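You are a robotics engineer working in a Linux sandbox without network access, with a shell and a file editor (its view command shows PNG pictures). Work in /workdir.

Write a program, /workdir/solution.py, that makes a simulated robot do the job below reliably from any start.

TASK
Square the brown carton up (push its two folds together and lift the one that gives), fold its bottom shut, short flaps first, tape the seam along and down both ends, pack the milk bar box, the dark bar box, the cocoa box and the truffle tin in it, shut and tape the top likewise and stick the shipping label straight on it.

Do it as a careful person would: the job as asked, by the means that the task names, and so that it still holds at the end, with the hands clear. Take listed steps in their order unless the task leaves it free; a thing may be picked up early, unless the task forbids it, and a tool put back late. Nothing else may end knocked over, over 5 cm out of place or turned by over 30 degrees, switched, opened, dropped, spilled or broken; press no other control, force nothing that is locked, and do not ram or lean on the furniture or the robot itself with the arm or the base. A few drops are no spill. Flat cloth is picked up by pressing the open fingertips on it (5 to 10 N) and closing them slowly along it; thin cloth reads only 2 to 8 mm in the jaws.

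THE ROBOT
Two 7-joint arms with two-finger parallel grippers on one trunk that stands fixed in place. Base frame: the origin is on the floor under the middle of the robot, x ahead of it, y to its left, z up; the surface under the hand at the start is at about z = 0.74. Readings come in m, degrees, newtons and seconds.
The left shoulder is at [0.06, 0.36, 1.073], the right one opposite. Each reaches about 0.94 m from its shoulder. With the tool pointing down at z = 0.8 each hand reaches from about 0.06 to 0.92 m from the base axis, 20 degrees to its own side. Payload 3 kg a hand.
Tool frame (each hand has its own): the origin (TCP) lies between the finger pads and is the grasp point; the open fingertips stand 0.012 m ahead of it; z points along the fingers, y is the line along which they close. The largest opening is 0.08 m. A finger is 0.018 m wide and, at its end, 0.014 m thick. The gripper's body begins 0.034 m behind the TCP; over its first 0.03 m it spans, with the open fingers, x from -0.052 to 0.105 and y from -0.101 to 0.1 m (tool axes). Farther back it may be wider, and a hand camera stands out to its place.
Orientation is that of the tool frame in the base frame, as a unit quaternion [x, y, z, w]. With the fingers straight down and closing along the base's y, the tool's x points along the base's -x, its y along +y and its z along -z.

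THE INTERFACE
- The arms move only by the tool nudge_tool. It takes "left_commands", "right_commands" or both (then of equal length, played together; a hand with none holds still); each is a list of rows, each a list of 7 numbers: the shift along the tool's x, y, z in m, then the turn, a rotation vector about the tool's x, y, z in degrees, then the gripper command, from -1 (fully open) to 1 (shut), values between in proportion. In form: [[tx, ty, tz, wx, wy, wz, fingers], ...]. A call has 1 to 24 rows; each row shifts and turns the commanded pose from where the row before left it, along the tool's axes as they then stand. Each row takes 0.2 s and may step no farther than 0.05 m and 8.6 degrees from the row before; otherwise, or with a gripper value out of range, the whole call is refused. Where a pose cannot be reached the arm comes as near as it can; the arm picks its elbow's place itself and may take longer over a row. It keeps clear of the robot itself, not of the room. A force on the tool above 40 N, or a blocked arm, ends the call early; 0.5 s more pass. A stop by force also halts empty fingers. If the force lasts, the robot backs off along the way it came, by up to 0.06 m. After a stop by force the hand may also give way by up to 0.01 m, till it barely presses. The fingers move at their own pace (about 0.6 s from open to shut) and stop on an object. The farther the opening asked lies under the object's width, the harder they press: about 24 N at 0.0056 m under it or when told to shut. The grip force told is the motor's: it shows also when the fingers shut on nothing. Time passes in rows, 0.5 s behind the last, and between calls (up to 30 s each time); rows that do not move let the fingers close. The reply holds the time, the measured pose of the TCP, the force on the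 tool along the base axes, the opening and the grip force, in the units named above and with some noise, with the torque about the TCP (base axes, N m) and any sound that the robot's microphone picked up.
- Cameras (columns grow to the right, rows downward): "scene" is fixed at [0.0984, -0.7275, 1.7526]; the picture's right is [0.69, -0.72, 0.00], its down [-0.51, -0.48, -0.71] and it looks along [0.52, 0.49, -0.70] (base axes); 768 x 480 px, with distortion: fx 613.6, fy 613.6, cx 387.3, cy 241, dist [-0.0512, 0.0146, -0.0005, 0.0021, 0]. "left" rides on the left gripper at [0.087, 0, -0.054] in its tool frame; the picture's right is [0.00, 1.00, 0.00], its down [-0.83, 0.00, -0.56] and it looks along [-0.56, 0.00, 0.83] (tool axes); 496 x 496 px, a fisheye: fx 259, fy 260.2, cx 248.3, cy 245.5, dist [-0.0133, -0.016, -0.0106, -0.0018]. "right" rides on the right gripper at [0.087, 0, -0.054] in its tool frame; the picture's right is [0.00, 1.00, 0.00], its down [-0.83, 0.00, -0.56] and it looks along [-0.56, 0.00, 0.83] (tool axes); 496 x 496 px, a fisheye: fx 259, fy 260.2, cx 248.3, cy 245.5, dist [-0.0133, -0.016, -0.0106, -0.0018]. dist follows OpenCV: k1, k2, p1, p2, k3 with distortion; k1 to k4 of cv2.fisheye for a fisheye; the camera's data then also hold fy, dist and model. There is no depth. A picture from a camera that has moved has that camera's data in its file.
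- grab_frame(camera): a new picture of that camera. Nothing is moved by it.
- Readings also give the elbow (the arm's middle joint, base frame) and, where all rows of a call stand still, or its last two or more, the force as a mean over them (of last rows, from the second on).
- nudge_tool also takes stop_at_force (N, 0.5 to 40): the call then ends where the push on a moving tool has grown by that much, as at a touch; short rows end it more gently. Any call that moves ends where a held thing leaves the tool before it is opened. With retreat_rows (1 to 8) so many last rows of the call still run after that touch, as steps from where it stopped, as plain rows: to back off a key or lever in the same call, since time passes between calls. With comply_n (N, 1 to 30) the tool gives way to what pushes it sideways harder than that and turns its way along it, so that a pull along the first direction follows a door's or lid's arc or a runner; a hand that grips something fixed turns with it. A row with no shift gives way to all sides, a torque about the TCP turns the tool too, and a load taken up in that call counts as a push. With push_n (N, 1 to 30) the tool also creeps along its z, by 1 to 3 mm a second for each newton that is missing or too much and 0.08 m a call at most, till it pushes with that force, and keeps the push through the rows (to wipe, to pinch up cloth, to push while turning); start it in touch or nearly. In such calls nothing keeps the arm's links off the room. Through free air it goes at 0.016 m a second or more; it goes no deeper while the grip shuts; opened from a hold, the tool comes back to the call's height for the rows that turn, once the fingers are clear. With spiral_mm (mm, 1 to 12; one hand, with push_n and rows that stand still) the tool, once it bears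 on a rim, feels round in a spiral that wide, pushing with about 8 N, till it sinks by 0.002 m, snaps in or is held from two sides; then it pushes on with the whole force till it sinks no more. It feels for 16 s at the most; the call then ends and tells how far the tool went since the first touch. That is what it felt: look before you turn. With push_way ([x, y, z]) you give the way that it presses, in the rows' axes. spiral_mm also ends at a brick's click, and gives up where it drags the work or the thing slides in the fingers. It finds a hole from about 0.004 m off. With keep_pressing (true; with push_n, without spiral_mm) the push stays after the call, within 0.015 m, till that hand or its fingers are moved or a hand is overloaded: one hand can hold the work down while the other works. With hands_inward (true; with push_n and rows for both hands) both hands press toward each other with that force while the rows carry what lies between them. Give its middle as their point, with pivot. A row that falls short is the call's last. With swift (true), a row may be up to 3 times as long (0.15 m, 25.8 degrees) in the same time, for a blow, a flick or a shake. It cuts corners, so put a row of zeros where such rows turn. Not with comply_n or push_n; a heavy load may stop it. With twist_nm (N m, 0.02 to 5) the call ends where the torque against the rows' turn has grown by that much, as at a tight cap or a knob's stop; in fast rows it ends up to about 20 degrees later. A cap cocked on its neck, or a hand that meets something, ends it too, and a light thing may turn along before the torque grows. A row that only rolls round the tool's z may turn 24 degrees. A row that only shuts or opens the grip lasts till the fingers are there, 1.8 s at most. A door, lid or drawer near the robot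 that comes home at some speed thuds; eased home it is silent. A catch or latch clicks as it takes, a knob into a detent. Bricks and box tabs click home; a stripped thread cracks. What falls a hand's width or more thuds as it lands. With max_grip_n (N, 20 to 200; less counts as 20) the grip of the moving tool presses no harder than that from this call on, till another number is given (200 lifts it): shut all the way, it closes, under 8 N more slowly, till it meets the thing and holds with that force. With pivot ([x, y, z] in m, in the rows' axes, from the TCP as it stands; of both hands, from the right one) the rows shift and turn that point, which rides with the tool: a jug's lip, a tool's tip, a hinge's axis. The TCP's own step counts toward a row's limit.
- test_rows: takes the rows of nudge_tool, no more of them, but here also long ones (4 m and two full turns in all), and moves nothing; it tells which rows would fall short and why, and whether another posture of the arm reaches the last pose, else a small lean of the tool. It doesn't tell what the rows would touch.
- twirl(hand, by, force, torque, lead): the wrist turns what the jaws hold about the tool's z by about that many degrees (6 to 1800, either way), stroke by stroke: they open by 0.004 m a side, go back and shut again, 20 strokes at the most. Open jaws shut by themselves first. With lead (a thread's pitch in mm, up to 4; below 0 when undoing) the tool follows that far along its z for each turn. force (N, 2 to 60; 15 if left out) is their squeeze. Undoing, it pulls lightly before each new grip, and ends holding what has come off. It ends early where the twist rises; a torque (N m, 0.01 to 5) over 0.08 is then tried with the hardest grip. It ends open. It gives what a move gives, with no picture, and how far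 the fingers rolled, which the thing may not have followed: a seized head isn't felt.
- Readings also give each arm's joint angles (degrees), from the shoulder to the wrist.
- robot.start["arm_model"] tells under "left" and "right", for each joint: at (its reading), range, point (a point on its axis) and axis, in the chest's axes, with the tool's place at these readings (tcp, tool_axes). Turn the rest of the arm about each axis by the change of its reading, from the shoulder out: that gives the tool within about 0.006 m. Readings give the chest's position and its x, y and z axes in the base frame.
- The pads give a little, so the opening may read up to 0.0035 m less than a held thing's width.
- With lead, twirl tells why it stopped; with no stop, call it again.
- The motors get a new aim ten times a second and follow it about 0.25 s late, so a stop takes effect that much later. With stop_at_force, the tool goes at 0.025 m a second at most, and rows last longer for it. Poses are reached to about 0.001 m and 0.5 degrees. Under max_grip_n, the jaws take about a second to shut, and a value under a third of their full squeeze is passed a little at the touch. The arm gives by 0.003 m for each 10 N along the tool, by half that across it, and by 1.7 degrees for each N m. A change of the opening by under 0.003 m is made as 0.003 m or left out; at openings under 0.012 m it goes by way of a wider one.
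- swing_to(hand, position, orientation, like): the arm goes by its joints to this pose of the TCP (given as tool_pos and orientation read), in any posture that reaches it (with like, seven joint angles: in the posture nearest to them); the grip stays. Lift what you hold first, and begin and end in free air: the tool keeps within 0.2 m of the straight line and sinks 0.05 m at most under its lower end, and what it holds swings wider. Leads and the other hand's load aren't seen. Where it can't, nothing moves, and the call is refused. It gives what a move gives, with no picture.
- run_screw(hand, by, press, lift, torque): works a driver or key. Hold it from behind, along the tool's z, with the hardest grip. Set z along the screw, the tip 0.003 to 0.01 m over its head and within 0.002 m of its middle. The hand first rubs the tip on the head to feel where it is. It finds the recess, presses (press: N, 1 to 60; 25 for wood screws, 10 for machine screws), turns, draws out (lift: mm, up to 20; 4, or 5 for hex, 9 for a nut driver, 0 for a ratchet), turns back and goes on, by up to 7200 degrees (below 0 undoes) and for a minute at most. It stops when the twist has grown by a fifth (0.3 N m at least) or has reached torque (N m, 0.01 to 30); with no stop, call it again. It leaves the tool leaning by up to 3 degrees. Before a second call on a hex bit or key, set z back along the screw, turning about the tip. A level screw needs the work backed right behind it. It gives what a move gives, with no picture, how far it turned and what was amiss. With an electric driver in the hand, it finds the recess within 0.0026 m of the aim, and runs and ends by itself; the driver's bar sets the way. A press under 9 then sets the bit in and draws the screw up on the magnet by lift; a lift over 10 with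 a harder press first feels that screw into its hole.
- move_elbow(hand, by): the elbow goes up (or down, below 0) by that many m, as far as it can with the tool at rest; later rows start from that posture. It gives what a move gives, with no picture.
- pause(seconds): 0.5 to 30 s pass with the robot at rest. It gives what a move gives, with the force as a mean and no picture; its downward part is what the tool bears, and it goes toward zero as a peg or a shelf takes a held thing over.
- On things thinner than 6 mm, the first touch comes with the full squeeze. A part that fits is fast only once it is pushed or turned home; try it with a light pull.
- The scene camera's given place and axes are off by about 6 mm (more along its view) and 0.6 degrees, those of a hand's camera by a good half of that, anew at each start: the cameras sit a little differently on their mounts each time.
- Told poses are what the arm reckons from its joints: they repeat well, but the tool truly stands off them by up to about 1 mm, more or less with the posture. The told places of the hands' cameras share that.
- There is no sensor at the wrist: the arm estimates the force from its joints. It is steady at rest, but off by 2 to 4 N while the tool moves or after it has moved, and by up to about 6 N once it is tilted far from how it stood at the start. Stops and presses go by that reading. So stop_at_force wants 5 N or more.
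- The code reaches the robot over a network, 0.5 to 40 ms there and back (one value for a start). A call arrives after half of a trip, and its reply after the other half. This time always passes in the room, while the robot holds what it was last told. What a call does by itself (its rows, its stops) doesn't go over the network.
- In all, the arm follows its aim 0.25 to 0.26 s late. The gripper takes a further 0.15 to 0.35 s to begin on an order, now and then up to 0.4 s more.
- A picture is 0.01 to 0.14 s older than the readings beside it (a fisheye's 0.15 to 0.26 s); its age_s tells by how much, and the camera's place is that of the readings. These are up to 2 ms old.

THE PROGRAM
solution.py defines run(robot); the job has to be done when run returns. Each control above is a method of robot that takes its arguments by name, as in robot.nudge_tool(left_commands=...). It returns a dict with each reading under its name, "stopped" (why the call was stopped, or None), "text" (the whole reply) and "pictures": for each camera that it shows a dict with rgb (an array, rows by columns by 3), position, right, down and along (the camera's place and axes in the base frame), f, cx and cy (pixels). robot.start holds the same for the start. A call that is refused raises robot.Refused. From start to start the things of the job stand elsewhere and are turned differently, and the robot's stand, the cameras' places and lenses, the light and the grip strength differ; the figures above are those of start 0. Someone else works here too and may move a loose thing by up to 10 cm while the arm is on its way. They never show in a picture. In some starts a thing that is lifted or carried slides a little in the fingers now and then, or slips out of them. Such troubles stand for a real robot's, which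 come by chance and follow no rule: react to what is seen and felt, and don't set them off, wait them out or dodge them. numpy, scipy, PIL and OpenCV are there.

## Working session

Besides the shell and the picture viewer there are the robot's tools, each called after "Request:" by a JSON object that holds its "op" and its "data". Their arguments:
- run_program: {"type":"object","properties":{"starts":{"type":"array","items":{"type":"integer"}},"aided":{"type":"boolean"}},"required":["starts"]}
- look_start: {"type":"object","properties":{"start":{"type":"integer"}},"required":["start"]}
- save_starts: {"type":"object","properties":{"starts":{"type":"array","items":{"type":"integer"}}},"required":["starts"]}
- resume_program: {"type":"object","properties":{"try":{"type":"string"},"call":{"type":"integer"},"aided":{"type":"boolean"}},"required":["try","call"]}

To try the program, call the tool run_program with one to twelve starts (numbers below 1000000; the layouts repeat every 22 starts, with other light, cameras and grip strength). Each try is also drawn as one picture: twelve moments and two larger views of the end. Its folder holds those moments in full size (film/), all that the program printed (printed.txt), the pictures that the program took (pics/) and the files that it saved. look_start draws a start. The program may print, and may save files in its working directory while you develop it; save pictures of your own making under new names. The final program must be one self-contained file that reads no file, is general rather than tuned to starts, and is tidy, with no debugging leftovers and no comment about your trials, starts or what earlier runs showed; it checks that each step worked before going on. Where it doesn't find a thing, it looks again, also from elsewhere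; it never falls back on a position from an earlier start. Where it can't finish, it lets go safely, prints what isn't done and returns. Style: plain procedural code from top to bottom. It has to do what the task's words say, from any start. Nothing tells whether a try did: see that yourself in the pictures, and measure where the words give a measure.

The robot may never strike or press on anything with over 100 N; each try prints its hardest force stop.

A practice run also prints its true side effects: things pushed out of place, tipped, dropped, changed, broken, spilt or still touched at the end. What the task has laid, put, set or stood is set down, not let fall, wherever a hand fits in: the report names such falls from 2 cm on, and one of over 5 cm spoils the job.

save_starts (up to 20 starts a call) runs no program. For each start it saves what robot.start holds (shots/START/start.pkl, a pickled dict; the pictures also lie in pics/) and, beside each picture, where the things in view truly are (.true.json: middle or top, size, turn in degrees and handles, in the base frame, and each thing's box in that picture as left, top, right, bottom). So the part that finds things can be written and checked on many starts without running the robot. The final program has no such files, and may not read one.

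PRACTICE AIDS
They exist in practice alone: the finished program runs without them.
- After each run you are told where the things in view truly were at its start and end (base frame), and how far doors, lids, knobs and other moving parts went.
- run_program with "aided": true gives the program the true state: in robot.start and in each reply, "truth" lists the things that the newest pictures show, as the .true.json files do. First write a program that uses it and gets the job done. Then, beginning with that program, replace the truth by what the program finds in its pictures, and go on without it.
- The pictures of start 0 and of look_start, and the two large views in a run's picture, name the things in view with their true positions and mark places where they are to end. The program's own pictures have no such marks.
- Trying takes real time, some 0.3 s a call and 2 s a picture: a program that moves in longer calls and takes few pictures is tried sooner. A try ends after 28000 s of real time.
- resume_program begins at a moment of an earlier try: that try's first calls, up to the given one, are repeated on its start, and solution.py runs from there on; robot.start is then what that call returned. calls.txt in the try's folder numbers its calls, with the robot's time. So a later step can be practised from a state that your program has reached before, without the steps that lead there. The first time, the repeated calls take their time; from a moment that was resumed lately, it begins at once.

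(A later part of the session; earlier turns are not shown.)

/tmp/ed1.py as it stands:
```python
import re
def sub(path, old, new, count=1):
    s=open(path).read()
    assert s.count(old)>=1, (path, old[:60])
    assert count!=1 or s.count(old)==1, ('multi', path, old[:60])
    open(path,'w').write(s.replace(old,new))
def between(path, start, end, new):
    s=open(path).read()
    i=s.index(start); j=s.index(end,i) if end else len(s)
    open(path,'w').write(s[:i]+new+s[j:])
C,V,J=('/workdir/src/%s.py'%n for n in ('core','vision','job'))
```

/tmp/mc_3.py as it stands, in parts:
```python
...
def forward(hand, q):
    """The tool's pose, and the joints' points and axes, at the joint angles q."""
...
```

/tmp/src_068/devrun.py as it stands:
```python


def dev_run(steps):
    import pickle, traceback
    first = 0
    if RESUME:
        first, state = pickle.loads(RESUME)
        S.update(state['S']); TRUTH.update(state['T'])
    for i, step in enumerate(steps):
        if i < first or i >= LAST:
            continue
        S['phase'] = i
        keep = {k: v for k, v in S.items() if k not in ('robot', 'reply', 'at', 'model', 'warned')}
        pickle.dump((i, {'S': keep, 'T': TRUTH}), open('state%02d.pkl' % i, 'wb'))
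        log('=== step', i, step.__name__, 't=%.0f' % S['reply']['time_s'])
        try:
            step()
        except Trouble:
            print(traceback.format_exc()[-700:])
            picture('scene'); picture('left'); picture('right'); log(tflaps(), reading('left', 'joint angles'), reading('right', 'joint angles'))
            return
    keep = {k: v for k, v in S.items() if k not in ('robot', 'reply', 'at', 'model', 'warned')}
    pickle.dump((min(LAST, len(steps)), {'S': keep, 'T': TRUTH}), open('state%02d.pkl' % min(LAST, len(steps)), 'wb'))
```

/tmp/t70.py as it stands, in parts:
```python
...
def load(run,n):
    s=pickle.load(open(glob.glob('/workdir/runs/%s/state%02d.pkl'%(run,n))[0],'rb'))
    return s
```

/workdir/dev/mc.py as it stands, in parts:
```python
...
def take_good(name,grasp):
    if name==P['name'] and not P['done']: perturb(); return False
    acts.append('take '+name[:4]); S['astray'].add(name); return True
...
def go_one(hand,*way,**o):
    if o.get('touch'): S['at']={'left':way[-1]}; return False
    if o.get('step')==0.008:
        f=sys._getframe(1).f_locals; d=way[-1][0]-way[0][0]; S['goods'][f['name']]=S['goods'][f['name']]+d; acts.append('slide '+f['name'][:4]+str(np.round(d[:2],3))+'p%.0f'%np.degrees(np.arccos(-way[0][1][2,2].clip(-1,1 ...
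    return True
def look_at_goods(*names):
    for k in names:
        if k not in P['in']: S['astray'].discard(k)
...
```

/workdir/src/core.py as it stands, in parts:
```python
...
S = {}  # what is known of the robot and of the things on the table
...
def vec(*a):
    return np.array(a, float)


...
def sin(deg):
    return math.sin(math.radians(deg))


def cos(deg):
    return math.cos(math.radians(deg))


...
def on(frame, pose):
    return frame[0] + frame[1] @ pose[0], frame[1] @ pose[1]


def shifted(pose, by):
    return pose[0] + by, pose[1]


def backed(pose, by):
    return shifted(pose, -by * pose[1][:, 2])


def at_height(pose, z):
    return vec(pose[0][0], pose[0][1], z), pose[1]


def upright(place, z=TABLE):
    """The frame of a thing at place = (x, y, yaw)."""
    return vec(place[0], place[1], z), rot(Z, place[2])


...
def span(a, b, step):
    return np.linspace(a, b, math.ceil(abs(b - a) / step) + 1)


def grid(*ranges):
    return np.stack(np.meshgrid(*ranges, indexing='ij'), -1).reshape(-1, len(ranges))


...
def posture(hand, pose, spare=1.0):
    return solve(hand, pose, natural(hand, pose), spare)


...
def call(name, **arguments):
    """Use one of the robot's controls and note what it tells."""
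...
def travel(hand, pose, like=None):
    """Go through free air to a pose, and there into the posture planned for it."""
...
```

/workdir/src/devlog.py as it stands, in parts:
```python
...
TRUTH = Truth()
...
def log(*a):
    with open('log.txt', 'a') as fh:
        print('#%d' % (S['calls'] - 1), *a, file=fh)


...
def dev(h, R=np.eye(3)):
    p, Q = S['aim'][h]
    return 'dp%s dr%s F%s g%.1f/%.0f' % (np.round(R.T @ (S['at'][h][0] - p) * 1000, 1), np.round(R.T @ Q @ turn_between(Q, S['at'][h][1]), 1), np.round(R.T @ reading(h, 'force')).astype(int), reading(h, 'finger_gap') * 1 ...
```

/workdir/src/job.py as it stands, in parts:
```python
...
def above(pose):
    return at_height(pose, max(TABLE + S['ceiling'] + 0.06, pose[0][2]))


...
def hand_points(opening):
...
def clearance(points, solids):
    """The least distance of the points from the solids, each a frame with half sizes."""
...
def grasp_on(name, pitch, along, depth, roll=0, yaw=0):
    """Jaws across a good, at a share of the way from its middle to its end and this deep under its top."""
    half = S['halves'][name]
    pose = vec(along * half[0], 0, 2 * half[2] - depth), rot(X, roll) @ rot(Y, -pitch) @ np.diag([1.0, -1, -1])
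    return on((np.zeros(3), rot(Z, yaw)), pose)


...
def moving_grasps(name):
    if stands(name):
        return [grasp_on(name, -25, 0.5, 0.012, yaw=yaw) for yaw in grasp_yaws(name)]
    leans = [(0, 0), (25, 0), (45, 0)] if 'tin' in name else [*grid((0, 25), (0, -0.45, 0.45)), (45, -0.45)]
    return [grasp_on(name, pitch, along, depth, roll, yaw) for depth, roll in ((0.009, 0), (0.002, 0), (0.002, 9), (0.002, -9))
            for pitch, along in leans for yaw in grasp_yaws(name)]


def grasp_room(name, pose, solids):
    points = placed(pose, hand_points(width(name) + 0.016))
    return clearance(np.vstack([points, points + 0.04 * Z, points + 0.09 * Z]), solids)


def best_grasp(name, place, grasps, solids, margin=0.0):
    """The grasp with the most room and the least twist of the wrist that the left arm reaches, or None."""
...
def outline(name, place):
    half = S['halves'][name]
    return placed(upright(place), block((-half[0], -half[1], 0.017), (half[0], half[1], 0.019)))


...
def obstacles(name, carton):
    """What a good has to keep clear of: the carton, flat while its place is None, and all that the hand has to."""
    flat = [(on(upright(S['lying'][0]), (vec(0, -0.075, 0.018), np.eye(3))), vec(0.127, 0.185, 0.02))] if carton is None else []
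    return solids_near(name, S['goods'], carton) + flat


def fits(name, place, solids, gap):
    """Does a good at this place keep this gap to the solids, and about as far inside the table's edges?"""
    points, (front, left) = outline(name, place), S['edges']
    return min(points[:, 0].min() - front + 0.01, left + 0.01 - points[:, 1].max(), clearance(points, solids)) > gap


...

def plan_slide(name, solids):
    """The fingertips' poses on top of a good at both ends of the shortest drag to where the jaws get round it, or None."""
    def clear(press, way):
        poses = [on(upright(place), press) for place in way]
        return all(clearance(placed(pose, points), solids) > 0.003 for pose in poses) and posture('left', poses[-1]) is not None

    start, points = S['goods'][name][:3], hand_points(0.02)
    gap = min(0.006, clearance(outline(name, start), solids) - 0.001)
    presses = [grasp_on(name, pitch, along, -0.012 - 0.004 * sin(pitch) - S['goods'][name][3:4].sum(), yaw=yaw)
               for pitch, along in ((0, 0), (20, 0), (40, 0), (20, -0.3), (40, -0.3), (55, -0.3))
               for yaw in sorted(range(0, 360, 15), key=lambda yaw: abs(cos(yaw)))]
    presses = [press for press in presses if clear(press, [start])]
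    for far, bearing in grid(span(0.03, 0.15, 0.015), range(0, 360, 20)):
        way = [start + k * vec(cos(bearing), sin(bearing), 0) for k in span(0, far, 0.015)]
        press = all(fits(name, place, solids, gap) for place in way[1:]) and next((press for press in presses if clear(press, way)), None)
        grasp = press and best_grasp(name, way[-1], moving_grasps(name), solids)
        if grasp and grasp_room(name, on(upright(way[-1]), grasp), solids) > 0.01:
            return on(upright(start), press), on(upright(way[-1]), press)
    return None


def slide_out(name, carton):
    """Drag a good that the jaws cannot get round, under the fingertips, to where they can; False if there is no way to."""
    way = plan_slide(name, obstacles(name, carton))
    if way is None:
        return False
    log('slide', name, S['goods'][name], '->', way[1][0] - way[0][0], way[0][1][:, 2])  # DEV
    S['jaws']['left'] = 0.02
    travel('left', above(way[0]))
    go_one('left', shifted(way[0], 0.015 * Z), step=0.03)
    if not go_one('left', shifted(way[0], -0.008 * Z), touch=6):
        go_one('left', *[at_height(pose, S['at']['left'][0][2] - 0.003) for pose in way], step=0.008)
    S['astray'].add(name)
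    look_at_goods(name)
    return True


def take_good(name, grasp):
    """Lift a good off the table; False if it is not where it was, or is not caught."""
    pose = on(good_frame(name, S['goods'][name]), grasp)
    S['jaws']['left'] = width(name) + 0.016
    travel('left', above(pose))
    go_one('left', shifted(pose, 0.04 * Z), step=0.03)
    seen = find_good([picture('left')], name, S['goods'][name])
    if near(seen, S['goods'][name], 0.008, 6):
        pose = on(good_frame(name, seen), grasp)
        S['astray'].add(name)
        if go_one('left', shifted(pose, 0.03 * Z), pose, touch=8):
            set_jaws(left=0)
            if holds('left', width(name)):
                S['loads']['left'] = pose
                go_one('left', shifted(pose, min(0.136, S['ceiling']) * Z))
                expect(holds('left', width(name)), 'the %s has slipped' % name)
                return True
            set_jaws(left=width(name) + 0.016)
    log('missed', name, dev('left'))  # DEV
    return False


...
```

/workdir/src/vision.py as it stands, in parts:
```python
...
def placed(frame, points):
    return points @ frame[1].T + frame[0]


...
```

Request:
{"op": "resume_program", "data": {"try": "109_start97", "call": 395, "aided": true}}

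```text
start 97: the program ran to its end; ended at 1134 s after 329 calls; force stops 0; side effects: none; picture: runs/111_start97/film.png
truly, at the start (base frame, m): brown carton middle [0.709, -0.14, 0.742], turned -67.0 degrees; milk bar box middle [0.669, 0.102, 0.758], turned -146.0 degrees; brown carton inside top [0.668, -0.158, 0.818], turned -67.0 degrees; dark bar box middle [0.808, 0.071, 0.758], turned 86.0 degrees; cocoa box middle [0.743, 0.303, 0.758], turned 69.0 degrees; truffle tin middle [0.748, 0.207, 0.758], turned 90.0 degrees; shipping label middle [0.925, 0.176, 0.815], turned -101.0 degrees; brown carton left bottom flap middle [0.618, -0.141, 0.748], turned to 0.0 degrees (shut 90.0, open 0.0); brown carton front bottom flap middle [0.628, -0.175, 0.742], turned to 0.0 degrees (shut 90.0, open 0.0); brown carton left wall middle [0.696, -0.108, 0.748], turned to 2.0 degrees (shut 90.0, open 0.0); brown carton back bottom flap middle [0.685, -0.313, 0.751], turned to 0.0 degrees (shut 90.0, open 0.0); label feeder middle [0.95, 0.171, 0.777], turned -101.0 degrees; brown carton left top flap middle [0.774, -0.075, 0.748], turned to 0.0 degrees (shut 90.0, open 0.0); brown carton right bottom flap middle [0.703, -0.344, 0.744], turned to -0.0 degrees (shut 90.0, open 0.0); brown carton back wall middle [0.767, -0.279, 0.751], turned to 178.0 degrees (shut 90.0, open 0.0); brown carton front top flap middle [0.791, -0.106, 0.742], turned to 0.0 degrees (shut 90.0, open 0.0)
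truly, at the end (base frame, m): brown carton middle [0.599, -0.227, 0.792], turned 145.0 degrees; milk bar box middle [0.682, -0.214, 0.765], turned -125.0 degrees; brown carton inside top [0.643, -0.164, 0.748], turned 145.0 degrees; dark bar box middle [0.581, -0.144, 0.765], turned -124.0 degrees; cocoa box middle [0.743, 0.303, 0.758], turned 69.0 degrees; truffle tin middle [0.748, 0.207, 0.758], turned 90.0 degrees; shipping label middle [0.925, 0.176, 0.815], turned -101.0 degrees; brown carton right top flap middle [0.526, -0.084, 0.866], turned to -44.6 degrees (shut 90.0, open 0.0); brown carton front top flap middle [0.585, -0.247, 0.873], turned to -38.7 degrees (shut 90.0, open 0.0); brown carton back top flap middle [0.693, -0.083, 0.877], turned to -28.6 degrees (shut 90.0, open 0.0); brown carton right wall middle [0.549, -0.098, 0.792], turned to 87.4 degrees (shut 90.0, open 0.0); brown carton left top flap middle [0.754, -0.241, 0.867], turned to -43.5 degrees (shut 90.0, open 0.0); brown carton back wall middle [0.682, -0.098, 0.792], turned to 92.6 degrees (shut 90.0, open 0.0); brown carton right bottom flap middle [0.581, -0.119, 0.745], turned to 89.7 degrees (shut 90.0, open 0.0); brown carton front bottom flap middle [0.621, -0.196, 0.742], turned to 90.0 degrees (shut 90.0, open 0.0); brown carton left wall middle [0.732, -0.227, 0.792], turned to 87.4 degrees (shut 90.0, open 0.0)
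truly, parts that move: brown carton left bottom flap turns from 90 (shut) to 0 (open) degrees: 0 at the start, 0 to 89.8 on the way, 89.7 at the end; brown carton front bottom flap turns from 90 (shut) to 0 (open) degrees: 0 at the start, 0 to 90.1 on the way, 90 at the end; brown carton left wall turns from 90 (shut) to 0 (open) degrees: 2 at the start, 2 to 87.4 on the way, 87.4 at the end; brown carton back bottom flap turns from 90 (shut) to 0 (open) degrees: 0 at the start, 0 to 90 on the way, 90 at the end; brown carton left top flap turns from 90 (shut) to 0 (open) degrees: 0 at the start, -43.6 to 0 on the way, -43.5 at the end; brown carton right bottom flap turns from 90 (shut) to 0 (open) degrees: -0 at the start, -0 to 89.8 on the way, 89.7 at the end; brown carton back wall turns from 90 (shut) to 0 (open) degrees: 178 at the start, 92.6 to 178 on the way, 92.6 at the end; brown carton front top flap turns from 90 (shut) to 0 (open) degrees: 0 at the start, -39.3 to 0 on the way, -38.7 at the end
pack: the dark bar box could not be packed
The carton is packed, taped and labelled.
```

```bash
cd /workdir && grep -n "slide\|dark  \|TROUBLE\|placed\|no move\|move \|STOP\|stopped" runs/111_start97/log.txt | cut -c1-200
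```

```text
2:#399 no move dark bar box [ 0.853  0.146 83.731] True
6:#419 no move dark bar box [ 0.853  0.146 83.633] True
7:#419 slide dark bar box [ 0.853  0.146 83.633] -> [-0.045  0.     0.   ] [ 0.81   0.123 -0.574]
19:#446 no move dark bar box [ 0.842  0.145 82.478] True
20:#446 slide dark bar box [ 0.842  0.145 82.478] -> [-0.03  0.    0.  ] [ 0.812  0.107 -0.574]
31:#473 no move dark bar box [ 0.839  0.145 82.656] True
32:#473 slide dark bar box [ 0.839  0.145 82.656] -> [-0.03  0.    0.  ] [ 0.812  0.109 -0.574]
43:#500 no move dark bar box [ 0.837  0.145 82.628] True
44:#500 slide dark bar box [ 0.837  0.145 82.628] -> [-0.03  0.    0.  ] [ 0.812  0.109 -0.574]
55:#527 no move dark bar box [ 0.834  0.145 81.081] True
56:#527 slide dark bar box [ 0.834  0.145 81.081] -> [-0.028 -0.01   0.   ] [ 0.815  0.087 -0.574]
67:#555 no move dark bar box [ 0.83   0.143 80.936] True
68:#555 slide dark bar box [ 0.83   0.143 80.936] -> [-0.023 -0.019  0.   ] [ 0.815  0.085 -0.574]
79:#583 no move dark bar box [ 0.831  0.143 81.02 ] True
80:#583 slide dark bar box [ 0.831  0.143 81.02 ] -> [-0.023 -0.019  0.   ] [ 0.809 -0.128 -0.574]
93:#612 no move dark bar box [ 0.831  0.144 80.857] True
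94:#612 slide dark bar box [ 0.831  0.144 80.857] -> [-0.028 -0.01   0.   ] [ 0.815  0.084 -0.574]
105:#635 TROUBLE pack:1872 < attempt:1984 the dark bar box could not be packed
109:#656 move dark bar box [ 0.828  0.142 80.09 ] -> [ 0.815  0.13  50.09 ]
114:#711 placed dark bar box 0 0.2 dp[2.1 0.1 1.2] dr[-0.3 -0.1  0.2] F[5 2 2] g51.8/38 [0.581, -0.146, 0.782] 23
```

```bash
cd /workdir && sed -n 7,18p runs/111_start97/log.txt | cut -c1-200; echo; sed -n 7,18p runs/110_start97/log.txt | cut -c1-200; sed -n 419,432p runs/111_start97/calls.txt | cut -c1-250; head -5 runs/111_start97/calls.txt | cut -c1-200
```

```text
#419 slide dark bar box [ 0.853  0.146 83.633] -> [-0.045  0.     0.   ] [ 0.81   0.123 -0.574]
#423 MOVED dark bar box [0.853, 0.148, 0.758] 84.0 [0.841, 0.146, 0.758] 83.0
#434 fallen (0, 1, 2) None [ 0.842  0.145 81.666] q0.94
#434 fallen (0, 1, 2) 0.01 [ 0.842  0.144 82.457 -0.     0.348  0.092] q0.95
#434 fallen (0, 1, 2) 0.036 [ 0.842  0.144 82.457 -0.     0.249  0.076] q0.95
#434 fallen (0, 2, 1) None [ 0.835  0.146 82.201] q0.86
#434 fallen (0, 2, 1) 0.01 [ 0.846  0.144 44.615 -0.011 34.656 30.176] q0.76
#434 fallen (0, 2, 1) 0.036 [ 0.839  0.145 80.576 -0.004  2.833 15.261] q0.90
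#434 fallen (1, 2, 0) None [ 0.845  0.17  -5.509] q0.49
#434 fallen (1, 2, 0) 0.01 [  0.828   0.135  77.895  -0.014   6.714 -20.199] q0.74
#434 fallen (1, 2, 0) 0.036 [  0.799   0.168  81.864   0.027  -6.108 -28.016] q0.63
#442 box (0.649 -0.271 -35) e(-0.4 -1.0 0.0) q0.89 a93 [-45 -41 -28 -39] true a87 [-45, -44, -29, -39]

#419 slide dark bar box [ 0.854  0.146 83.587] -> [-0.045  0.     0.   ] [ 0.34  -0.038 -0.94 ]
#423 MOVED dark bar box [0.853, 0.148, 0.758] 84.0 [0.81, 0.149, 0.758] 86.0
#435 fallen (0, 1, 2) None [ 0.809  0.148 85.621] q0.91
#435 fallen (0, 1, 2) 0.01 [ 0.81   0.148 84.714 -0.001  2.053  2.629] q0.91
#435 fallen (0, 1, 2) 0.036 [ 0.81   0.148 84.247 -0.001  3.01   2.917] q0.91
#435 fallen (0, 2, 1) None [ 0.804  0.149 84.128] q0.77
#435 fallen (0, 2, 1) 0.01 [ 0.807  0.149 82.964 -0.005  4.576 17.802] q0.83
#435 fallen (0, 2, 1) 0.036 [ 0.807  0.149 82.929 -0.005  4.776 18.911] q0.82
#435 fallen (1, 2, 0) None None q0.00
#435 fallen (1, 2, 0) 0.01 [  0.8     0.136  80.235  -0.019   7.675 -15.891] q0.66
#435 fallen (1, 2, 0) 0.036 [  0.789   0.142  78.729   0.001  12.908 -17.524] q0.63
#443 box (0.649 -0.272 -35) e(-0.7 -1.2 0.0) q0.90 a93 [-45 -41 -29 -38] true a87 [-45, -44, -29, -39]
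419 675.9 s grab_frame
420 683.0 s nudge_tool
421 684.1 s nudge_tool
422 686.0 s nudge_tool
423 687.6 s nudge_tool
424 689.6 s nudge_tool
425 691.1 s nudge_tool
426 696.5 s nudge_tool
427 697.5 s pause
428 697.5 s grab_frame
429 698.9 s nudge_tool
430 699.9 s pause
431 699.9 s grab_frame
432 702.0 s nudge_tool
1 1.0 s nudge_tool
2 3.3 s nudge_tool
3 4.3 s pause
4 4.3 s grab_frame
5 6.7 s nudge_tool
```

```bash
cd /workdir && cat src/mk.py src/x12.py src/devrun.py
```

```text
"""mk.py truth|vision [last] [run step] [extra.py] : build solution.py"""
import sys,glob,pickle
a=sys.argv[1:]
extra=[x for x in a if x.endswith('.py')]; a=[x for x in a if not x.endswith('.py')]
last=int(a[1]) if len(a)>1 else 99
res=b''
if len(a)>3:
    f=glob.glob('/workdir/runs/%s*/**/state%02d.pkl'%(a[2],int(a[3])),recursive=True)[0]; res=open(f,'rb').read()
    print('resume',f.split('/')[3],'call',pickle.loads(res)[1]['S']['calls']-1)
m=pickle.load(open('/workdir/shots/11/start.pkl','rb'))['arm_model']
src=lambda n:open('/workdir/src/'+n).read()
s=src('core.py')+src('devlog.py')+src('vision.py')+src('job.py')+src('devvision.py')+src('devrun.py')+''.join(src(x) for x in extra)+'\nLAST = %d\nRESUME = %r\nMODEL = %r\n'%(last,res,m)
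open('/workdir/solution.py','w').write(s)
compile(s,'s','exec')


_clearest = clearest


def clearest(places, points):
    real = S['label']
    if real[0] > 0.8:
        S['label'] = vec(0.76, -0.05, 0) if real[1] > 0.1 else vec(0.8, -0.05, -20) if real[1] > 0 else real
    place = _clearest(places, points)
    S['label'] = real
    return place


_go_both2 = go_both


def go_both3(*pairs, **options):
    if S.get('phase') == 2 and len(pairs) > 40 and 0 < S['label'][1] < 0.1 and S['label'][0] > 0.8 and not S.get('broke'):
        S['broke'] = True
        _go_both2(*pairs[:-2], **options)
        raise Trouble('broken off on purpose')
    return _go_both2(*pairs, **options)


def dev_step(i, job):
    import pickle
    if RESUME and i == 0:
        S['first'], state = pickle.loads(RESUME)
        first = S['first']; S.update(state['S']); S['gun'] = S['gun'] and (S['gun'][0], {1: 0, -1: 180}.get(S['gun'][1], S['gun'][1])); TRUTH.update(state['T']); S['first'] = first
    if i < S.get('first', 0) or i > LAST:
        return False
    S['phase'] = i
    keep = {k: v for k, v in S.items() if k not in ('robot', 'reply', 'at', 'model', 'warned')}
    pickle.dump((i, {'S': keep, 'T': dict(TRUTH)}), open('state%02d.pkl' % i, 'wb'))
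    log('=== step', i, job[i][0] if i < len(job) else 'end', 't=%.0f' % S['reply']['time_s'])
    return i < LAST


def dev_trouble():
    import traceback
    log('TROUBLE', ' < '.join('%s:%d' % (f.name, f.lineno) for f in traceback.extract_tb(__import__('sys').exc_info()[2])[::-1]), __import__('sys').exc_info()[1])
    log(dev('left'), reading('left', 'joint angles').astype(int), dev('right'), reading('right', 'joint angles').astype(int))
    if TRUTH:
        call('grab_frame', camera='scene')
        log(tflaps(), {n[:5]: (t['centre'], t.get('yaw'), t.get('tilt')) for n, t in TRUTH.items() if n in GOODS + ('red tape gun', 'brown carton')})


def gun_off():
    if TRUTH:
        picture('right')
        t = TRUTH['red tape gun']; p, R = on(S['at']['right'], (-GUN_GRASP[1].T @ GUN_GRASP[0], GUN_GRASP[1].T))
        log('gun off', (R.T @ (t['centre'] - p) * 1e3).round(1), (R.T @ (t['handles'][0] - p) * 1e3 + (94, 16, 0)).round(1), 'g%.1f' % (reading('right', 'finger_gap') * 1e3))


def held_off(name):
    if TRUTH:
        g = grasp_on(name, *PACKING[name][:3]); p, R = on(S['at']['left'], (g[1].T @ (S['halves'][name][2] * Z - g[0]), g[1].T))
        log('held off', (R.T @ (TRUTH[name]['centre'] - p) * 1e3).round(1), 'tilt %.0f true %.0f' % (math.degrees(math.acos(R[2, 2])), TRUTH[name]['tilt']))


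def hang_off():
    if TRUTH:
        call('grab_frame', camera='scene'); t = TRUTH['red tape gun']
        d = unit(vec(*t['centre']) - t['handles'][0])
        log('hang', S['at']['right'][0], 'dir', d, 'tilt', t['tilt'], 'yaw', t['yaw'], 'handle-tcp %.1f' % (1e3 * np.linalg.norm(t['handles'][0] - S['at']['right'][0])), 'age %.0f' % (S['reply']['time_s'] - t['t']), dev('right'))
```

```bash
cd /workdir && cat > src/x13.py <<'EOF'


def pack(name):
    """drag tests"""
    def true_place():
        call('grab_frame', camera='scene'); t = TRUTH[name]
        return vec(*t['centre'][:2], t['yaw'])
    S['jaws']['left'] = 0.02
    for pitch, along, yaw, by in ((20, 0, 270, (-0.04, 0)), (40, 0, 270, (-0.02, 0)), (40, 0, 270, (0, -0.04)), (40, 0, 270, (0.02, 0)), (20, -0.3, 270, (-0.02, 0)), (40, -0.3, 270, (-0.02, 0)),
                                  (20, 0, 270, (0.04, 0)), (55, 0, 270, (-0.02, 0)), (55, -0.3, 270, (0, -0.03)), (40, -0.3, 300, (0, 0.03)), (40, -0.3, 315, (-0.02, 0)), (55, -0.15, 270, (-0.02, 0))):
        start = true_place()
        press = grasp_on(name, pitch, along, -0.012 - 0.004 * sin(pitch), yaw=yaw)
        way = on(upright(start), press), on(upright(start + vec(*by, 0)), press)
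        travel('left', shifted(way[0], 0.06 * Z))
        go_one('left', shifted(way[0], 0.015 * Z), step=0.03)
        if not go_one('left', shifted(way[0], -0.008 * Z), touch=6):
            h = S['at']['left'][0][2] - way[0][0][2]
            go_one('left', at_height(way[0], S['at']['left'][0][2] - 0.003)); f0 = dev('left')
            go_one('left', at_height(way[1], S['aim']['left'][0][2]), step=0.008)
            f1 = dev('left')
        go_one('left', shifted(S['aim']['left'], 0.06 * Z))
        log('drag', pitch, along, yaw, by, 'moved', (true_place() - start).round(3), 'h %.1f' % (h * 1e3), f0, f1)
EOF
python3 src/mk.py vision 11 109_start97 10 x13.py
```

```text
resume 109_start97 call 395
```

Request:
{"op": "resume_program", "data": {"try": "109_start97", "call": 395, "aided": true}}

```text
start 97: the program ran to its end; ended at 795 s after 113 calls; force stops 8, the hardest at 42 N; side effects: none; picture: runs/112_start97/film.png
truly, at the start (base frame, m): brown carton middle [0.709, -0.14, 0.742], turned -67.0 degrees; milk bar box middle [0.669, 0.102, 0.758], turned -146.0 degrees; brown carton inside top [0.668, -0.158, 0.818], turned -67.0 degrees; dark bar box middle [0.808, 0.071, 0.758], turned 86.0 degrees; cocoa box middle [0.743, 0.303, 0.758], turned 69.0 degrees; truffle tin middle [0.748, 0.207, 0.758], turned 90.0 degrees; shipping label middle [0.925, 0.176, 0.815], turned -101.0 degrees; brown carton left bottom flap middle [0.618, -0.141, 0.748], turned to 0.0 degrees (shut 90.0, open 0.0); brown carton front bottom flap middle [0.628, -0.175, 0.742], turned to 0.0 degrees (shut 90.0, open 0.0); brown carton left wall middle [0.696, -0.108, 0.748], turned to 2.0 degrees (shut 90.0, open 0.0); brown carton back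 bottom flap middle [0.685, -0.313, 0.751], turned to 0.0 degrees (shut 90.0, open 0.0); label feeder middle [0.95, 0.171, 0.777], turned -101.0 degrees; brown carton left top flap middle [0.774, -0.075, 0.748], turned to 0.0 degrees (shut 90.0, open 0.0); brown carton right bottom flap middle [0.703, -0.344, 0.744], turned to -0.0 degrees (shut 90.0, open 0.0); brown carton back wall middle [0.767, -0.279, 0.751], turned to 178.0 degrees (shut 90.0, open 0.0); brown carton front top flap middle [0.791, -0.106, 0.742], turned to 0.0 degrees (shut 90.0, open 0.0)
truly, at the end (base frame, m): brown carton middle [0.599, -0.233, 0.792], turned 143.0 degrees; milk bar box middle [0.683, -0.223, 0.765], turned -127.0 degrees; brown carton inside top [0.646, -0.172, 0.748], turned 143.0 degrees; dark bar box middle [0.853, 0.148, 0.758], turned 84.0 degrees; cocoa box middle [0.743, 0.303, 0.758], turned 69.0 degrees; truffle tin middle [0.748, 0.207, 0.758], turned 90.0 degrees; shipping label middle [0.925, 0.176, 0.815], turned -101.0 degrees; label feeder middle [0.95, 0.171, 0.777], turned -101.0 degrees; brown carton front top flap middle [0.585, -0.252, 0.873], turned to -39.1 degrees (shut 90.0, open 0.0); brown carton back top flap middle [0.698, -0.092, 0.876], turned to -29.2 degrees (shut 90.0, open 0.0); brown carton right top flap middle [0.532, -0.087, 0.866], turned to -44.7 degrees (shut 90.0, open 0.0); brown carton back wall middle [0.687, -0.107, 0.792], turned to 92.6 degrees (shut 90.0, open 0.0); brown carton right wall middle [0.554, -0.102, 0.792], turned to 87.4 degrees (shut 90.0, open 0.0); brown carton left top flap middle [0.754, -0.252, 0.867], turned to -43.6 degrees (shut 90.0, open 0.0); brown carton front bottom flap middle [0.622, -0.203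, 0.742], turned to 90.1 degrees (shut 90.0, open 0.0); brown carton right bottom flap middle [0.585, -0.124, 0.746], turned to 89.8 degrees (shut 90.0, open 0.0)
truly, parts that move: brown carton left bottom flap turns from 90 (shut) to 0 (open) degrees: 0 at the start, 0 to 0 on the way, 0 at the end; brown carton front bottom flap turns from 90 (shut) to 0 (open) degrees: 0 at the start, 0 to 90.1 on the way, 90.1 at the end; brown carton left wall turns from 90 (shut) to 0 (open) degrees: 2 at the start, 2 to 87.4 on the way, 87.4 at the end; brown carton back bottom flap turns from 90 (shut) to 0 (open) degrees: 0 at the start, 0 to 90 on the way, 90 at the end; brown carton left top flap turns from 90 (shut) to 0 (open) degrees: 0 at the start, -43.6 to 0 on the way, -43.6 at the end; brown carton right bottom flap turns from 90 (shut) to 0 (open) degrees: -0 at the start, -0 to 89.8 on the way, 89.8 at the end; brown carton back wall turns from 90 (shut) to 0 (open) degrees: 178 at the start, 92.6 to 178 on the way, 92.6 at the end; brown carton front top flap turns from 90 (shut) to 0 (open) degrees: 0 at the start, -39.1 to 0 on the way, -39.1 at the end
pack: a move was stopped: stopped in row 2 (left hand): the force on the tool passed its limit at 40 N (the readings are from after the stop); the commanded pose is now the measured one
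pack: a move was stopped: stopped in row 2 (left hand): the force on the tool passed its limit at 40 N (the readings are from after the stop); the commanded pose is now the measured one
pack: a move was stopped: stopped in row 1 (left hand): the force on the tool passed its limit at 42 N (the readings are from after the stop); the commanded pose is now the measured one
pack: a move was stopped: stopped in row 2 (left hand): the force on the tool passed its limit at 40 N (the readings are from after the stop); the commanded pose is now the measured one
pack: a move was stopped: stopped in row 2 (left hand): the force on the tool passed its limit at 40 N (the readings are from after the stop); the commanded pose is now the measured one
pack: a move was stopped: stopped in row 2 (left hand): the force on the tool passed its limit at 40 N (the readings are from after the stop); the commanded pose is now the measured one
pack: a move was stopped: stopped in row 2 (left hand): the force on the tool passed its limit at 40 N (the readings are from after the stop); the commanded pose is now the measured one
pack: a move was stopped: stopped in row 2 (left hand): the force on the tool passed its limit at 40 N (the readings are from after the stop); the commanded pose is now the measured one
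Not done: packing the dark bar box, packing the cocoa box, packing the truffle tin, folding the short top flaps, sliding the carton back, folding the long top flaps, taping the top, sticking the label on.
```

```bash
cd /workdir && grep -n "drag\|TROUBLE" runs/112_start97/log.txt | cut -c1-260
```

```text
3:#398 TROUBLE expect:23 < go:189 < go_one:200 < pack:2123 < attempt:1984 a move was stopped: stopped in row 2 (left hand): the force on the tool passed its limit at 40 N (the readings are from after the stop); the commanded pose is now the measured one
8:#413 TROUBLE expect:23 < go:189 < go_one:200 < pack:2123 < attempt:1984 a move was stopped: stopped in row 2 (left hand): the force on the tool passed its limit at 40 N (the readings are from after the stop); the commanded pose is now the measured one
13:#429 TROUBLE expect:23 < go:189 < go_one:200 < pack:2124 < attempt:1984 a move was stopped: stopped in row 1 (left hand): the force on the tool passed its limit at 42 N (the readings are from after the stop); the commanded pose is now the measured one
18:#444 TROUBLE expect:23 < go:189 < go_one:200 < pack:2123 < attempt:1984 a move was stopped: stopped in row 2 (left hand): the force on the tool passed its limit at 40 N (the readings are from after the stop); the commanded pose is now the measured one
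23:#459 TROUBLE expect:23 < go:189 < go_one:200 < pack:2123 < attempt:1984 a move was stopped: stopped in row 2 (left hand): the force on the tool passed its limit at 40 N (the readings are from after the stop); the commanded pose is now the measured one
28:#474 TROUBLE expect:23 < go:189 < go_one:200 < pack:2123 < attempt:1984 a move was stopped: stopped in row 2 (left hand): the force on the tool passed its limit at 40 N (the readings are from after the stop); the commanded pose is now the measured one
33:#489 TROUBLE expect:23 < go:189 < go_one:200 < pack:2123 < attempt:1984 a move was stopped: stopped in row 2 (left hand): the force on the tool passed its limit at 40 N (the readings are from after the stop); the commanded pose is now the measured one
38:#504 TROUBLE expect:23 < go:189 < go_one:200 < pack:2123 < attempt:1984 a move was stopped: stopped in row 2 (left hand): the force on the tool passed its limit at 40 N (the readings are from after the stop); the commanded pose is now the measured one
```

```bash
cd /workdir && sed -n 1,8p runs/112_start97/log.txt | cut -c1-420; sed -n 2119,2125p solution.py
```

```text
#395 === step 10 packing the dark bar box t=643
#398 >> stopped in row 2 (left hand): the force on the tool passed its limit at 40 N (the readings are from after the stop); the commanded pose is now the measured one
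#398 TROUBLE expect:23 < go:189 < go_one:200 < pack:2123 < attempt:1984 a move was stopped: stopped in row 2 (left hand): the force on the tool passed its limit at 40 N (the readings are from after the stop); the commanded pose is now the measured one
#398 dp[0. 0. 0.] dr[0. 0. 0.] F[1 0 3] g20.3/0 [   4   61   15   67  -26   34 -156] dp[-0.1 -0.2  0.1] dr[0. 0. 0.] F[ 1 -1 -2] g80.1/0 [  0 -23   3 140   7  58 -45]
#399 KB=90 KT=-29 FT=-39 LT=-44 RB=90 RT=-45 {'brown': ([0.599, -0.233, 0.792], 143.0, 90), 'milk ': ([0.683, -0.223, 0.765], -127.0, 0), 'dark ': ([0.853, 0.148, 0.758], 84.0, 0), 'cocoa': ([0.743, 0.303, 0.758], 69.0, 0), 'truff': ([0.748, 0.207, 0.758], 90.0, 0), 'red t': ([0.835, -0.628, 0.769], 0.0, 0)}
#410 box (0.643 -0.170 -37) e(-0.3 -0.5 -0.0) q0.92 a92 [-45 -42 -28 -39] true a87 [-45, -44, -29, -39]
#413 >> stopped in row 2 (left hand): the force on the tool passed its limit at 40 N (the readings are from after the stop); the commanded pose is now the measured one
#413 TROUBLE expect:23 < go:189 < go_one:200 < pack:2123 < attempt:1984 a move was stopped: stopped in row 2 (left hand): the force on the tool passed its limit at 40 N (the readings are from after the stop); the commanded pose is now the measured one
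        start = true_place()
        press = grasp_on(name, pitch, along, -0.012 - 0.004 * sin(pitch), yaw=yaw)
        way = on(upright(start), press), on(upright(start + vec(*by, 0)), press)
        travel('left', shifted(way[0], 0.06 * Z))
        go_one('left', shifted(way[0], 0.015 * Z), step=0.03)
        if not go_one('left', shifted(way[0], -0.008 * Z), touch=6):
            h = S['at']['left'][0][2] - way[0][0][2]
```

```bash
cd /workdir && python3 - <<'EOF'
import pickle,numpy as np
exec(open('/tmp/mc_3.py').read())
s,e=pickle.load(open('/tmp/bad_3_87.pkl','rb')); S.update(s)
np.set_printoptions(suppress=True,precision=3)
print(forward('left',vec(4,61,15,67,-26,34,-156))[0])
st=pickle.load(open('runs/109_start97/state10.pkl','rb'))[1]
print(st['T']['dark bar box'], st['S']['goods'])
EOF
grep -n "MOVED\|slip\|left the tool" runs/109_start97/log.txt | head | cut -c1-200; ls runs/112_start97/pics | head
```

```text
(array([0.86 , 0.161, 0.831]), array([[ 0.931, -0.076,  0.357],
       [-0.068, -0.997, -0.037],
       [ 0.359,  0.01 , -0.933]]))
{'name': 'dark bar box', 'centre': [0.853, 0.148, 0.758], 'size': [0.09, 0.052, 0.036], 'yaw': 84.0, 'tilt': 0, 'foot_top_z': [0.74, 0.776], 't': 642.7} {'dark bar box': array([ 0.854,  0.146, 83.778]), 'cocoa box': array([ 0.744,  0.302, 68.246]), 'truffle tin': array([0.749, 0.206, 0.   ])}
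11:#34 MOVED dark bar box [0.808, 0.071, 0.758] 86.0 [0.839, 0.123, 0.758] 84.0
12:#35 MOVED dark bar box [0.839, 0.123, 0.758] 84.0 [0.853, 0.148, 0.758] 84.0
22:#74 MOVED brown carton [0.71, -0.14, 0.742] -67.0 [0.66, -0.199, 0.742] -76.0
25:#88 MOVED brown carton [0.66, -0.199, 0.742] -76.0 [0.651, -0.207, 0.742] -77.0
36:#143 MOVED brown carton [0.646, -0.301, 0.87] -45.0 [0.668, -0.305, 0.87] -45.0
37:#145 MOVED brown carton [0.668, -0.305, 0.87] -45.0 [0.615, -0.282, 0.87] -45.0
67:#307 MOVED brown carton [0.645, -0.268, 0.792] 175.0 [0.6, -0.23, 0.793] 145.0
72:#345 >> stopped in row 4 (left hand): the held thing left the tool; the commanded pose is now the measured one
73:#345 TROUBLE expect:23 < go:189 < go_one:200 < take_good:1742 < pack:1858 < attempt:1981 a move was stopped: stopped in row 4 (left hand): the held thing left the tool; the commanded pose is now th
93:#404 MOVED brown carton [0.599, -0.234, 0.792] 143.0 [0.608, -0.335, 0.792] 145.0
445_right.json
445_right.png
446_scene.json
446_scene.png
449_scene.json
449_scene.png
458_left.json
458_left.png
460_right.json
460_right.png
```

```bash
cd /workdir && python3 - <<'EOF'
s=open('src/x13.py').read()
s=s.replace("((20, 0, 270, (-0.04, 0)), (40, 0, 270, (-0.02, 0))","((40, -0.2, 270, (-0.04, 0)), (20, -0.25, 270, (-0.02, 0)), (40, 0, 270, (-0.02, 0))")
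s=s.replace("(20, 0, 270, (0.04, 0))","(20, 0, 270, (0.03, 0))")
s=s.replace("travel('left', shifted(way[0], 0.06 * Z))","travel('left', shifted(backed(way[0], 0.05), 0.06 * Z))")
s=s.replace("go_one('left', shifted(way[0], 0.015 * Z), step=0.03)","go_one('left', backed(way[0], 0.05), backed(way[0], 0.012), step=0.03)")
s=s.replace("go_one('left', shifted(S['aim']['left'], 0.06 * Z))","go_one('left', backed(S['aim']['left'], 0.06))")
s=s.replace("go_one('left', shifted(way[0], -0.008 * Z), touch=6)","go_one('left', shifted(way[0], 0.004 * Z), shifted(way[0], -0.008 * Z), touch=6)")
open('src/x13.py','w').write(s)
EOF
python3 src/mk.py vision 11 109_start97 10 x13.py
```

```text
resume 109_start97 call 395
```

Request:
{"op": "resume_program", "data": {"try": "109_start97", "call": 395, "aided": true}}

```text
start 97: the program ran to its end; ended at 744 s after 104 calls; force stops 0; side effects: none; picture: runs/113_start97/film.png
truly, at the start (base frame, m): brown carton middle [0.709, -0.14, 0.742], turned -67.0 degrees; milk bar box middle [0.669, 0.102, 0.758], turned -146.0 degrees; brown carton inside top [0.668, -0.158, 0.818], turned -67.0 degrees; dark bar box middle [0.808, 0.071, 0.758], turned 86.0 degrees; cocoa box middle [0.743, 0.303, 0.758], turned 69.0 degrees; truffle tin middle [0.748, 0.207, 0.758], turned 90.0 degrees; shipping label middle [0.925, 0.176, 0.815], turned -101.0 degrees; brown carton left bottom flap middle [0.618, -0.141, 0.748], turned to 0.0 degrees (shut 90.0, open 0.0); brown carton front bottom flap middle [0.628, -0.175, 0.742], turned to 0.0 degrees (shut 90.0, open 0.0); brown carton left wall middle [0.696, -0.108, 0.748], turned to 2.0 degrees (shut 90.0, open 0.0); brown carton back bottom flap middle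 [0.685, -0.313, 0.751], turned to 0.0 degrees (shut 90.0, open 0.0); label feeder middle [0.95, 0.171, 0.777], turned -101.0 degrees; brown carton left top flap middle [0.774, -0.075, 0.748], turned to 0.0 degrees (shut 90.0, open 0.0); brown carton right bottom flap middle [0.703, -0.344, 0.744], turned to -0.0 degrees (shut 90.0, open 0.0); brown carton back wall middle [0.767, -0.279, 0.751], turned to 178.0 degrees (shut 90.0, open 0.0); brown carton front top flap middle [0.791, -0.106, 0.742], turned to 0.0 degrees (shut 90.0, open 0.0)
truly, at the end (base frame, m): brown carton middle [0.599, -0.233, 0.792], turned 143.0 degrees; milk bar box middle [0.683, -0.223, 0.765], turned -127.0 degrees; brown carton inside top [0.646, -0.172, 0.748], turned 143.0 degrees; dark bar box middle [0.79, 0.135, 0.758], turned 86.0 degrees; cocoa box middle [0.743, 0.303, 0.758], turned 69.0 degrees; truffle tin middle [0.739, 0.21, 0.758], turned 88.0 degrees; shipping label middle [0.925, 0.176, 0.815], turned -101.0 degrees; brown carton back top flap middle [0.698, -0.092, 0.876], turned to -29.2 degrees (shut 90.0, open 0.0); label feeder middle [0.95, 0.171, 0.777], turned -101.0 degrees; brown carton back wall middle [0.687, -0.107, 0.792], turned to 92.6 degrees (shut 90.0, open 0.0); brown carton front top flap middle [0.585, -0.252, 0.873], turned to -39.1 degrees (shut 90.0, open 0.0); brown carton back bottom flap middle [0.664, -0.137, 0.742], turned to 90.0 degrees (shut 90.0, open 0.0); brown carton right wall middle [0.554, -0.102, 0.792], turned to 87.4 degrees (shut 90.0, open 0.0); brown carton right top flap middle [0.532, -0.087, 0.866], turned to -44.7 degrees (shut 90.0, open 0.0); brown carton right bottom flap middle [0.585, -0.124, 0.746], turned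 to 89.8 degrees (shut 90.0, open 0.0); brown carton left top flap middle [0.754, -0.252, 0.867], turned to -43.6 degrees (shut 90.0, open 0.0)
truly, parts that move: brown carton left bottom flap turns from 90 (shut) to 0 (open) degrees: 0 at the start, 0 to 89.8 on the way, 89.8 at the end; brown carton front bottom flap turns from 90 (shut) to 0 (open) degrees: 0 at the start, 0 to 90.1 on the way, 90.1 at the end; brown carton left wall turns from 90 (shut) to 0 (open) degrees: 2 at the start, 2 to 87.4 on the way, 87.4 at the end; brown carton back bottom flap turns from 90 (shut) to 0 (open) degrees: 0 at the start, 0 to 90 on the way, 90 at the end; brown carton left top flap turns from 90 (shut) to 0 (open) degrees: 0 at the start, -43.6 to 0 on the way, -43.6 at the end; brown carton right bottom flap turns from 90 (shut) to 0 (open) degrees: -0 at the start, -0 to 89.8 on the way, 89.8 at the end; brown carton back wall turns from 90 (shut) to 0 (open) degrees: 178 at the start, 92.6 to 178 on the way, 92.6 at the end; brown carton front top flap turns from 90 (shut) to 0 (open) degrees: 0 at the start, -39.1 to 0 on the way, -39.1 at the end
The carton is packed, taped and labelled.
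```

```bash
cd /workdir && grep -n "drag\|TROUBLE" runs/113_start97/log.txt | cut -c1-260
```

```text
3:#403 drag 40 -0.2 270 (-0.04, 0) moved [-0.038  0.001  1.   ] h 0.9 dp[ 0.3 -0.2  2.7] dr[ 0.  -0.1 -0.1] F[-1 -1  3] g20.3/0 dp[1.7 1.  2.7] dr[ 0.  -0.2 -0.1] F[3 0 3] g20.3/0
4:#411 drag 20 -0.25 270 (-0.02, 0) moved [-0.007  0.     2.   ] h 1.5 dp[-0.1  0.   2.9] dr[-0.2  0.2  0.1] F[-2  1  4] g20.3/0 dp[0.8 0.6 3.1] dr[-0.1 -0.1  0.3] F[3 1 4] g20.3/0
6:#419 drag 40 0 270 (-0.02, 0) moved [-0.021  0.001  0.   ] h 0.9 dp[0.1 0.  2.6] dr[-0.1 -0.3 -0.2] F[-1  2  3] g20.3/0 dp[0.9 0.3 2.6] dr[-0.1 -0.5 -0.2] F[5 0 4] g20.3/0
8:#427 drag 40 0 270 (0, -0.04) moved [ 0.001 -0.039  0.   ] h 0.8 dp[ 0.4 -0.5  2.8] dr[ 0.  -0.4  0.2] F[-1  2  5] g20.3/0 dp[1.4 1.1 2.7] dr[-0.  -0.2  0.3] F[0 4 5] g19.9/0
10:#435 drag 40 0 270 (0.02, 0) moved [ 0.018 -0.001  0.   ] h 0.8 dp[0.5 0.3 2.7] dr[ 0.  -0.2  0.2] F[1 1 5] g20.3/0 dp[-0.1 -1.2  3. ] dr[ 0.  -0.1 -0. ] F[-2  0  4] g20.3/0
11:#443 drag 20 -0.3 270 (-0.02, 0) moved [-0.001 -0.001 -1.   ] h 1.3 dp[-0.5 -0.3  2.9] dr[-0.  -0.1 -0. ] F[-1  0  5] g20.3/1 dp[-0.5  0.2 -0.6] dr[-0.  -0.1 -0. ] F[2 0 0] g20.3/0
13:#451 drag 40 -0.3 270 (-0.02, 0) moved [-0.021  0.     0.   ] h 0.8 dp[ 0.3 -0.5  2.8] dr[ 0.  -0.1 -0.1] F[5 0 3] g20.3/0 dp[ 0.4 -0.4  2.9] dr[ 0.  -0.1 -0.1] F[ 4 -1  2] g20.3/0
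15:#459 drag 20 0 270 (0.03, 0) moved [ 0.028 -0.001  0.   ] h 1.2 dp[0.8 0.2 2.9] dr[ 0.2 -0.1 -0. ] F[4 0 3] g20.3/0 dp[-1.5 -0.9  3.1] dr[ 0.   0.1 -0.1] F[-2  0  6] g20.3/0
17:#467 drag 55 0 270 (-0.02, 0) moved [0. 0. 0.] h -0.9 dp[ 0.5 -0.7  3.1] dr[-0.   0.1 -0.2] F[1 0 4] g20.3/0 dp[ 0.9 -0.7  3.1] dr[-0.   0.  -0.2] F[4 0 4] g20.3/0
18:#475 drag 55 -0.3 270 (0, -0.03) moved [0. 0. 0.] h -1.0 dp[-0.   0.4  3.2] dr[-0.1 -0.3 -0.1] F[ 2 -3  4] g20.3/0 dp[-0.5  0.1  3.1] dr[-0.1 -0.2 -0.1] F[ 1 -1  5] g20.3/0
20:#483 drag 40 -0.3 300 (0, 0.03) moved [-0.002  0.027  0.   ] h 0.8 dp[ 0.8 -0.1  2.9] dr[ 0.1 -0.5  0.1] F[2 1 3] g20.3/0 dp[-0.7 -2.6  2.7] dr[ 0.1 -0.3 -0. ] F[ 0 -4  3] g19.9/0
22:#491 drag 40 -0.3 315 (-0.02, 0) moved [-0.02  0.    0.  ] h 0.6 dp[0.6 0.4 2.9] dr[ 0.1 -0.  -0.1] F[0 1 3] g20.3/0 dp[1.1 1.  3.1] dr[-0.  -0.2 -0.1] F[ 2 -1  4] g19.9/0
24:#499 drag 55 -0.15 270 (-0.02, 0) moved [0. 0. 0.] h -1.0 dp[-0.1 -0.6  3. ] dr[-0.  -0.1  0.4] F[ 2 -1  3] g20.3/0 dp[ 0.4 -0.6  3. ] dr[-0.1 -0.1  0.2] F[4 0 4] g20.3/0
```

```bash
cd /workdir && cat > /tmp/e_s3.py <<'EOF'
exec(open('/tmp/ed1.py').read())
between(J,'def plan_slide(name, solids):','def take_good(name, grasp):','''def plan_slide(name, solids):
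    """The fingertips' poses on top of a good at both ends of the shortest drag to where the jaws get round it, or None."""
    def clear(press, way):
        poses = [on(upright(place), press) for place in way]
        swept = poses + [backed(poses[-1], 0.025), backed(poses[-1], 0.05), shifted(backed(poses[-1], 0.05), 0.03 * Z)]
        return all(clearance(placed(pose, points), solids) > 0.003 for pose in swept) and posture('left', poses[-1]) is not None

    start, points = S['goods'][name][:3], hand_points(0.02)
    gap = min(0.006, clearance(outline(name, start), solids) - 0.001)
    presses = [grasp_on(name, pitch, along, -0.012 - 0.004 * sin(pitch) - S['goods'][name][3:4].sum(), yaw=yaw)
               for pitch, along in ((0, 0), (20, 0), (40, 0), (40, -0.3))
               for yaw in sorted(range(0, 360, 15), key=lambda yaw: abs(cos(yaw)))]
    presses = [press for press in presses if clear(press, [start])]
    for far, bearing in grid(span(0.03, 0.15, 0.015), range(0, 360, 20)):
        way = [start + k * vec(cos(bearing), sin(bearing), 0) for k in span(0, far, 0.015)]
        if all(fits(name, place, solids, gap) for place in way[1:]):
            press = next((press for press in presses if clear(press, way)), None)
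            grasp = press and best_grasp(name, way[-1], moving_grasps(name), solids)
            if grasp and grasp_room(name, on(upright(way[-1]), grasp), solids) > 0.01:
                return on(upright(start), press), on(upright(way[-1]), press)
    return None


def slide_out(name, carton):
    """Drag a good that the jaws cannot get round, under the fingertips, to where they can; False if there is no way to."""
    way = plan_slide(name, obstacles(name, carton))
    if way is None:
        return False
    log('slide', name, S['goods'][name], '->', way[1][0] - way[0][0], way[0][1][:, 2])  # DEV
    S['jaws']['left'] = 0.02
    travel('left', above(backed(way[0], 0.05)))
    go_one('left', backed(way[0], 0.05), step=0.03)
    if not go_one('left', shifted(way[0], 0.003 * Z), shifted(way[0], -0.008 * Z), touch=6):
        go_one('left', *[at_height(pose, S['at']['left'][0][2] - 0.003) for pose in way], step=0.008)
    go_one('left', backed(S['aim']['left'], 0.05))
    S['astray'].add(name)
    look_at_goods(name)
    return True


''')
EOF
python3 /tmp/e_s3.py; export OMP_NUM_THREADS=1; (timeout 570 python3 dev/mc.py 3 150 > /tmp/mc1.txt 2>&1 &  timeout 570 python3 dev/mc.py 4 150 > /tmp/mc2.txt 2>&1; wait); grep -h -i "bad\|error" /tmp/mc1.txt /tmp/mc2.txt | cut -c1-220; grep -h '^ok' /tmp/mc1.txt /tmp/mc2.txt | awk '{print $5}' | sort -n | tail -3; grep -ho "]p[0-9]*" /tmp/mc1.txt /tmp/mc2.txt | sort | uniq -c;  python3 src/mk.py vision 11 109_start97 10
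```

```text
BAD 87 layout 10 8s the truffle tin lies where it cannot be taken ['P(truf [0.909 0.053 0.   ])', 'carton'] label [ 0.85 -0.04 -8.6 ]
bad 1 of 150
BAD 17 layout 9 4s the dark bar box lies where it cannot be taken ['P(dark [ 0.905  0.052 97.282])', 'carton'] label [  0.92   0.17 -10.75]
BAD 21 layout 16 2s the cocoa box lies where it cannot be taken ['P(coco [ 0.919  0.162 27.762])', 'carton'] label [  0.9    0.04 -13.71]
BAD 128 layout 17 3s left in the way ['dark bar box'] ['P(dark [  0.818  -0.019 108.211])'] label [ 0.88  0.06 -1.89]
bad 3 of 150
6s
7s
9s
     66 ]p0
      6 ]p20
      2 ]p40
resume 109_start97 call 395
```

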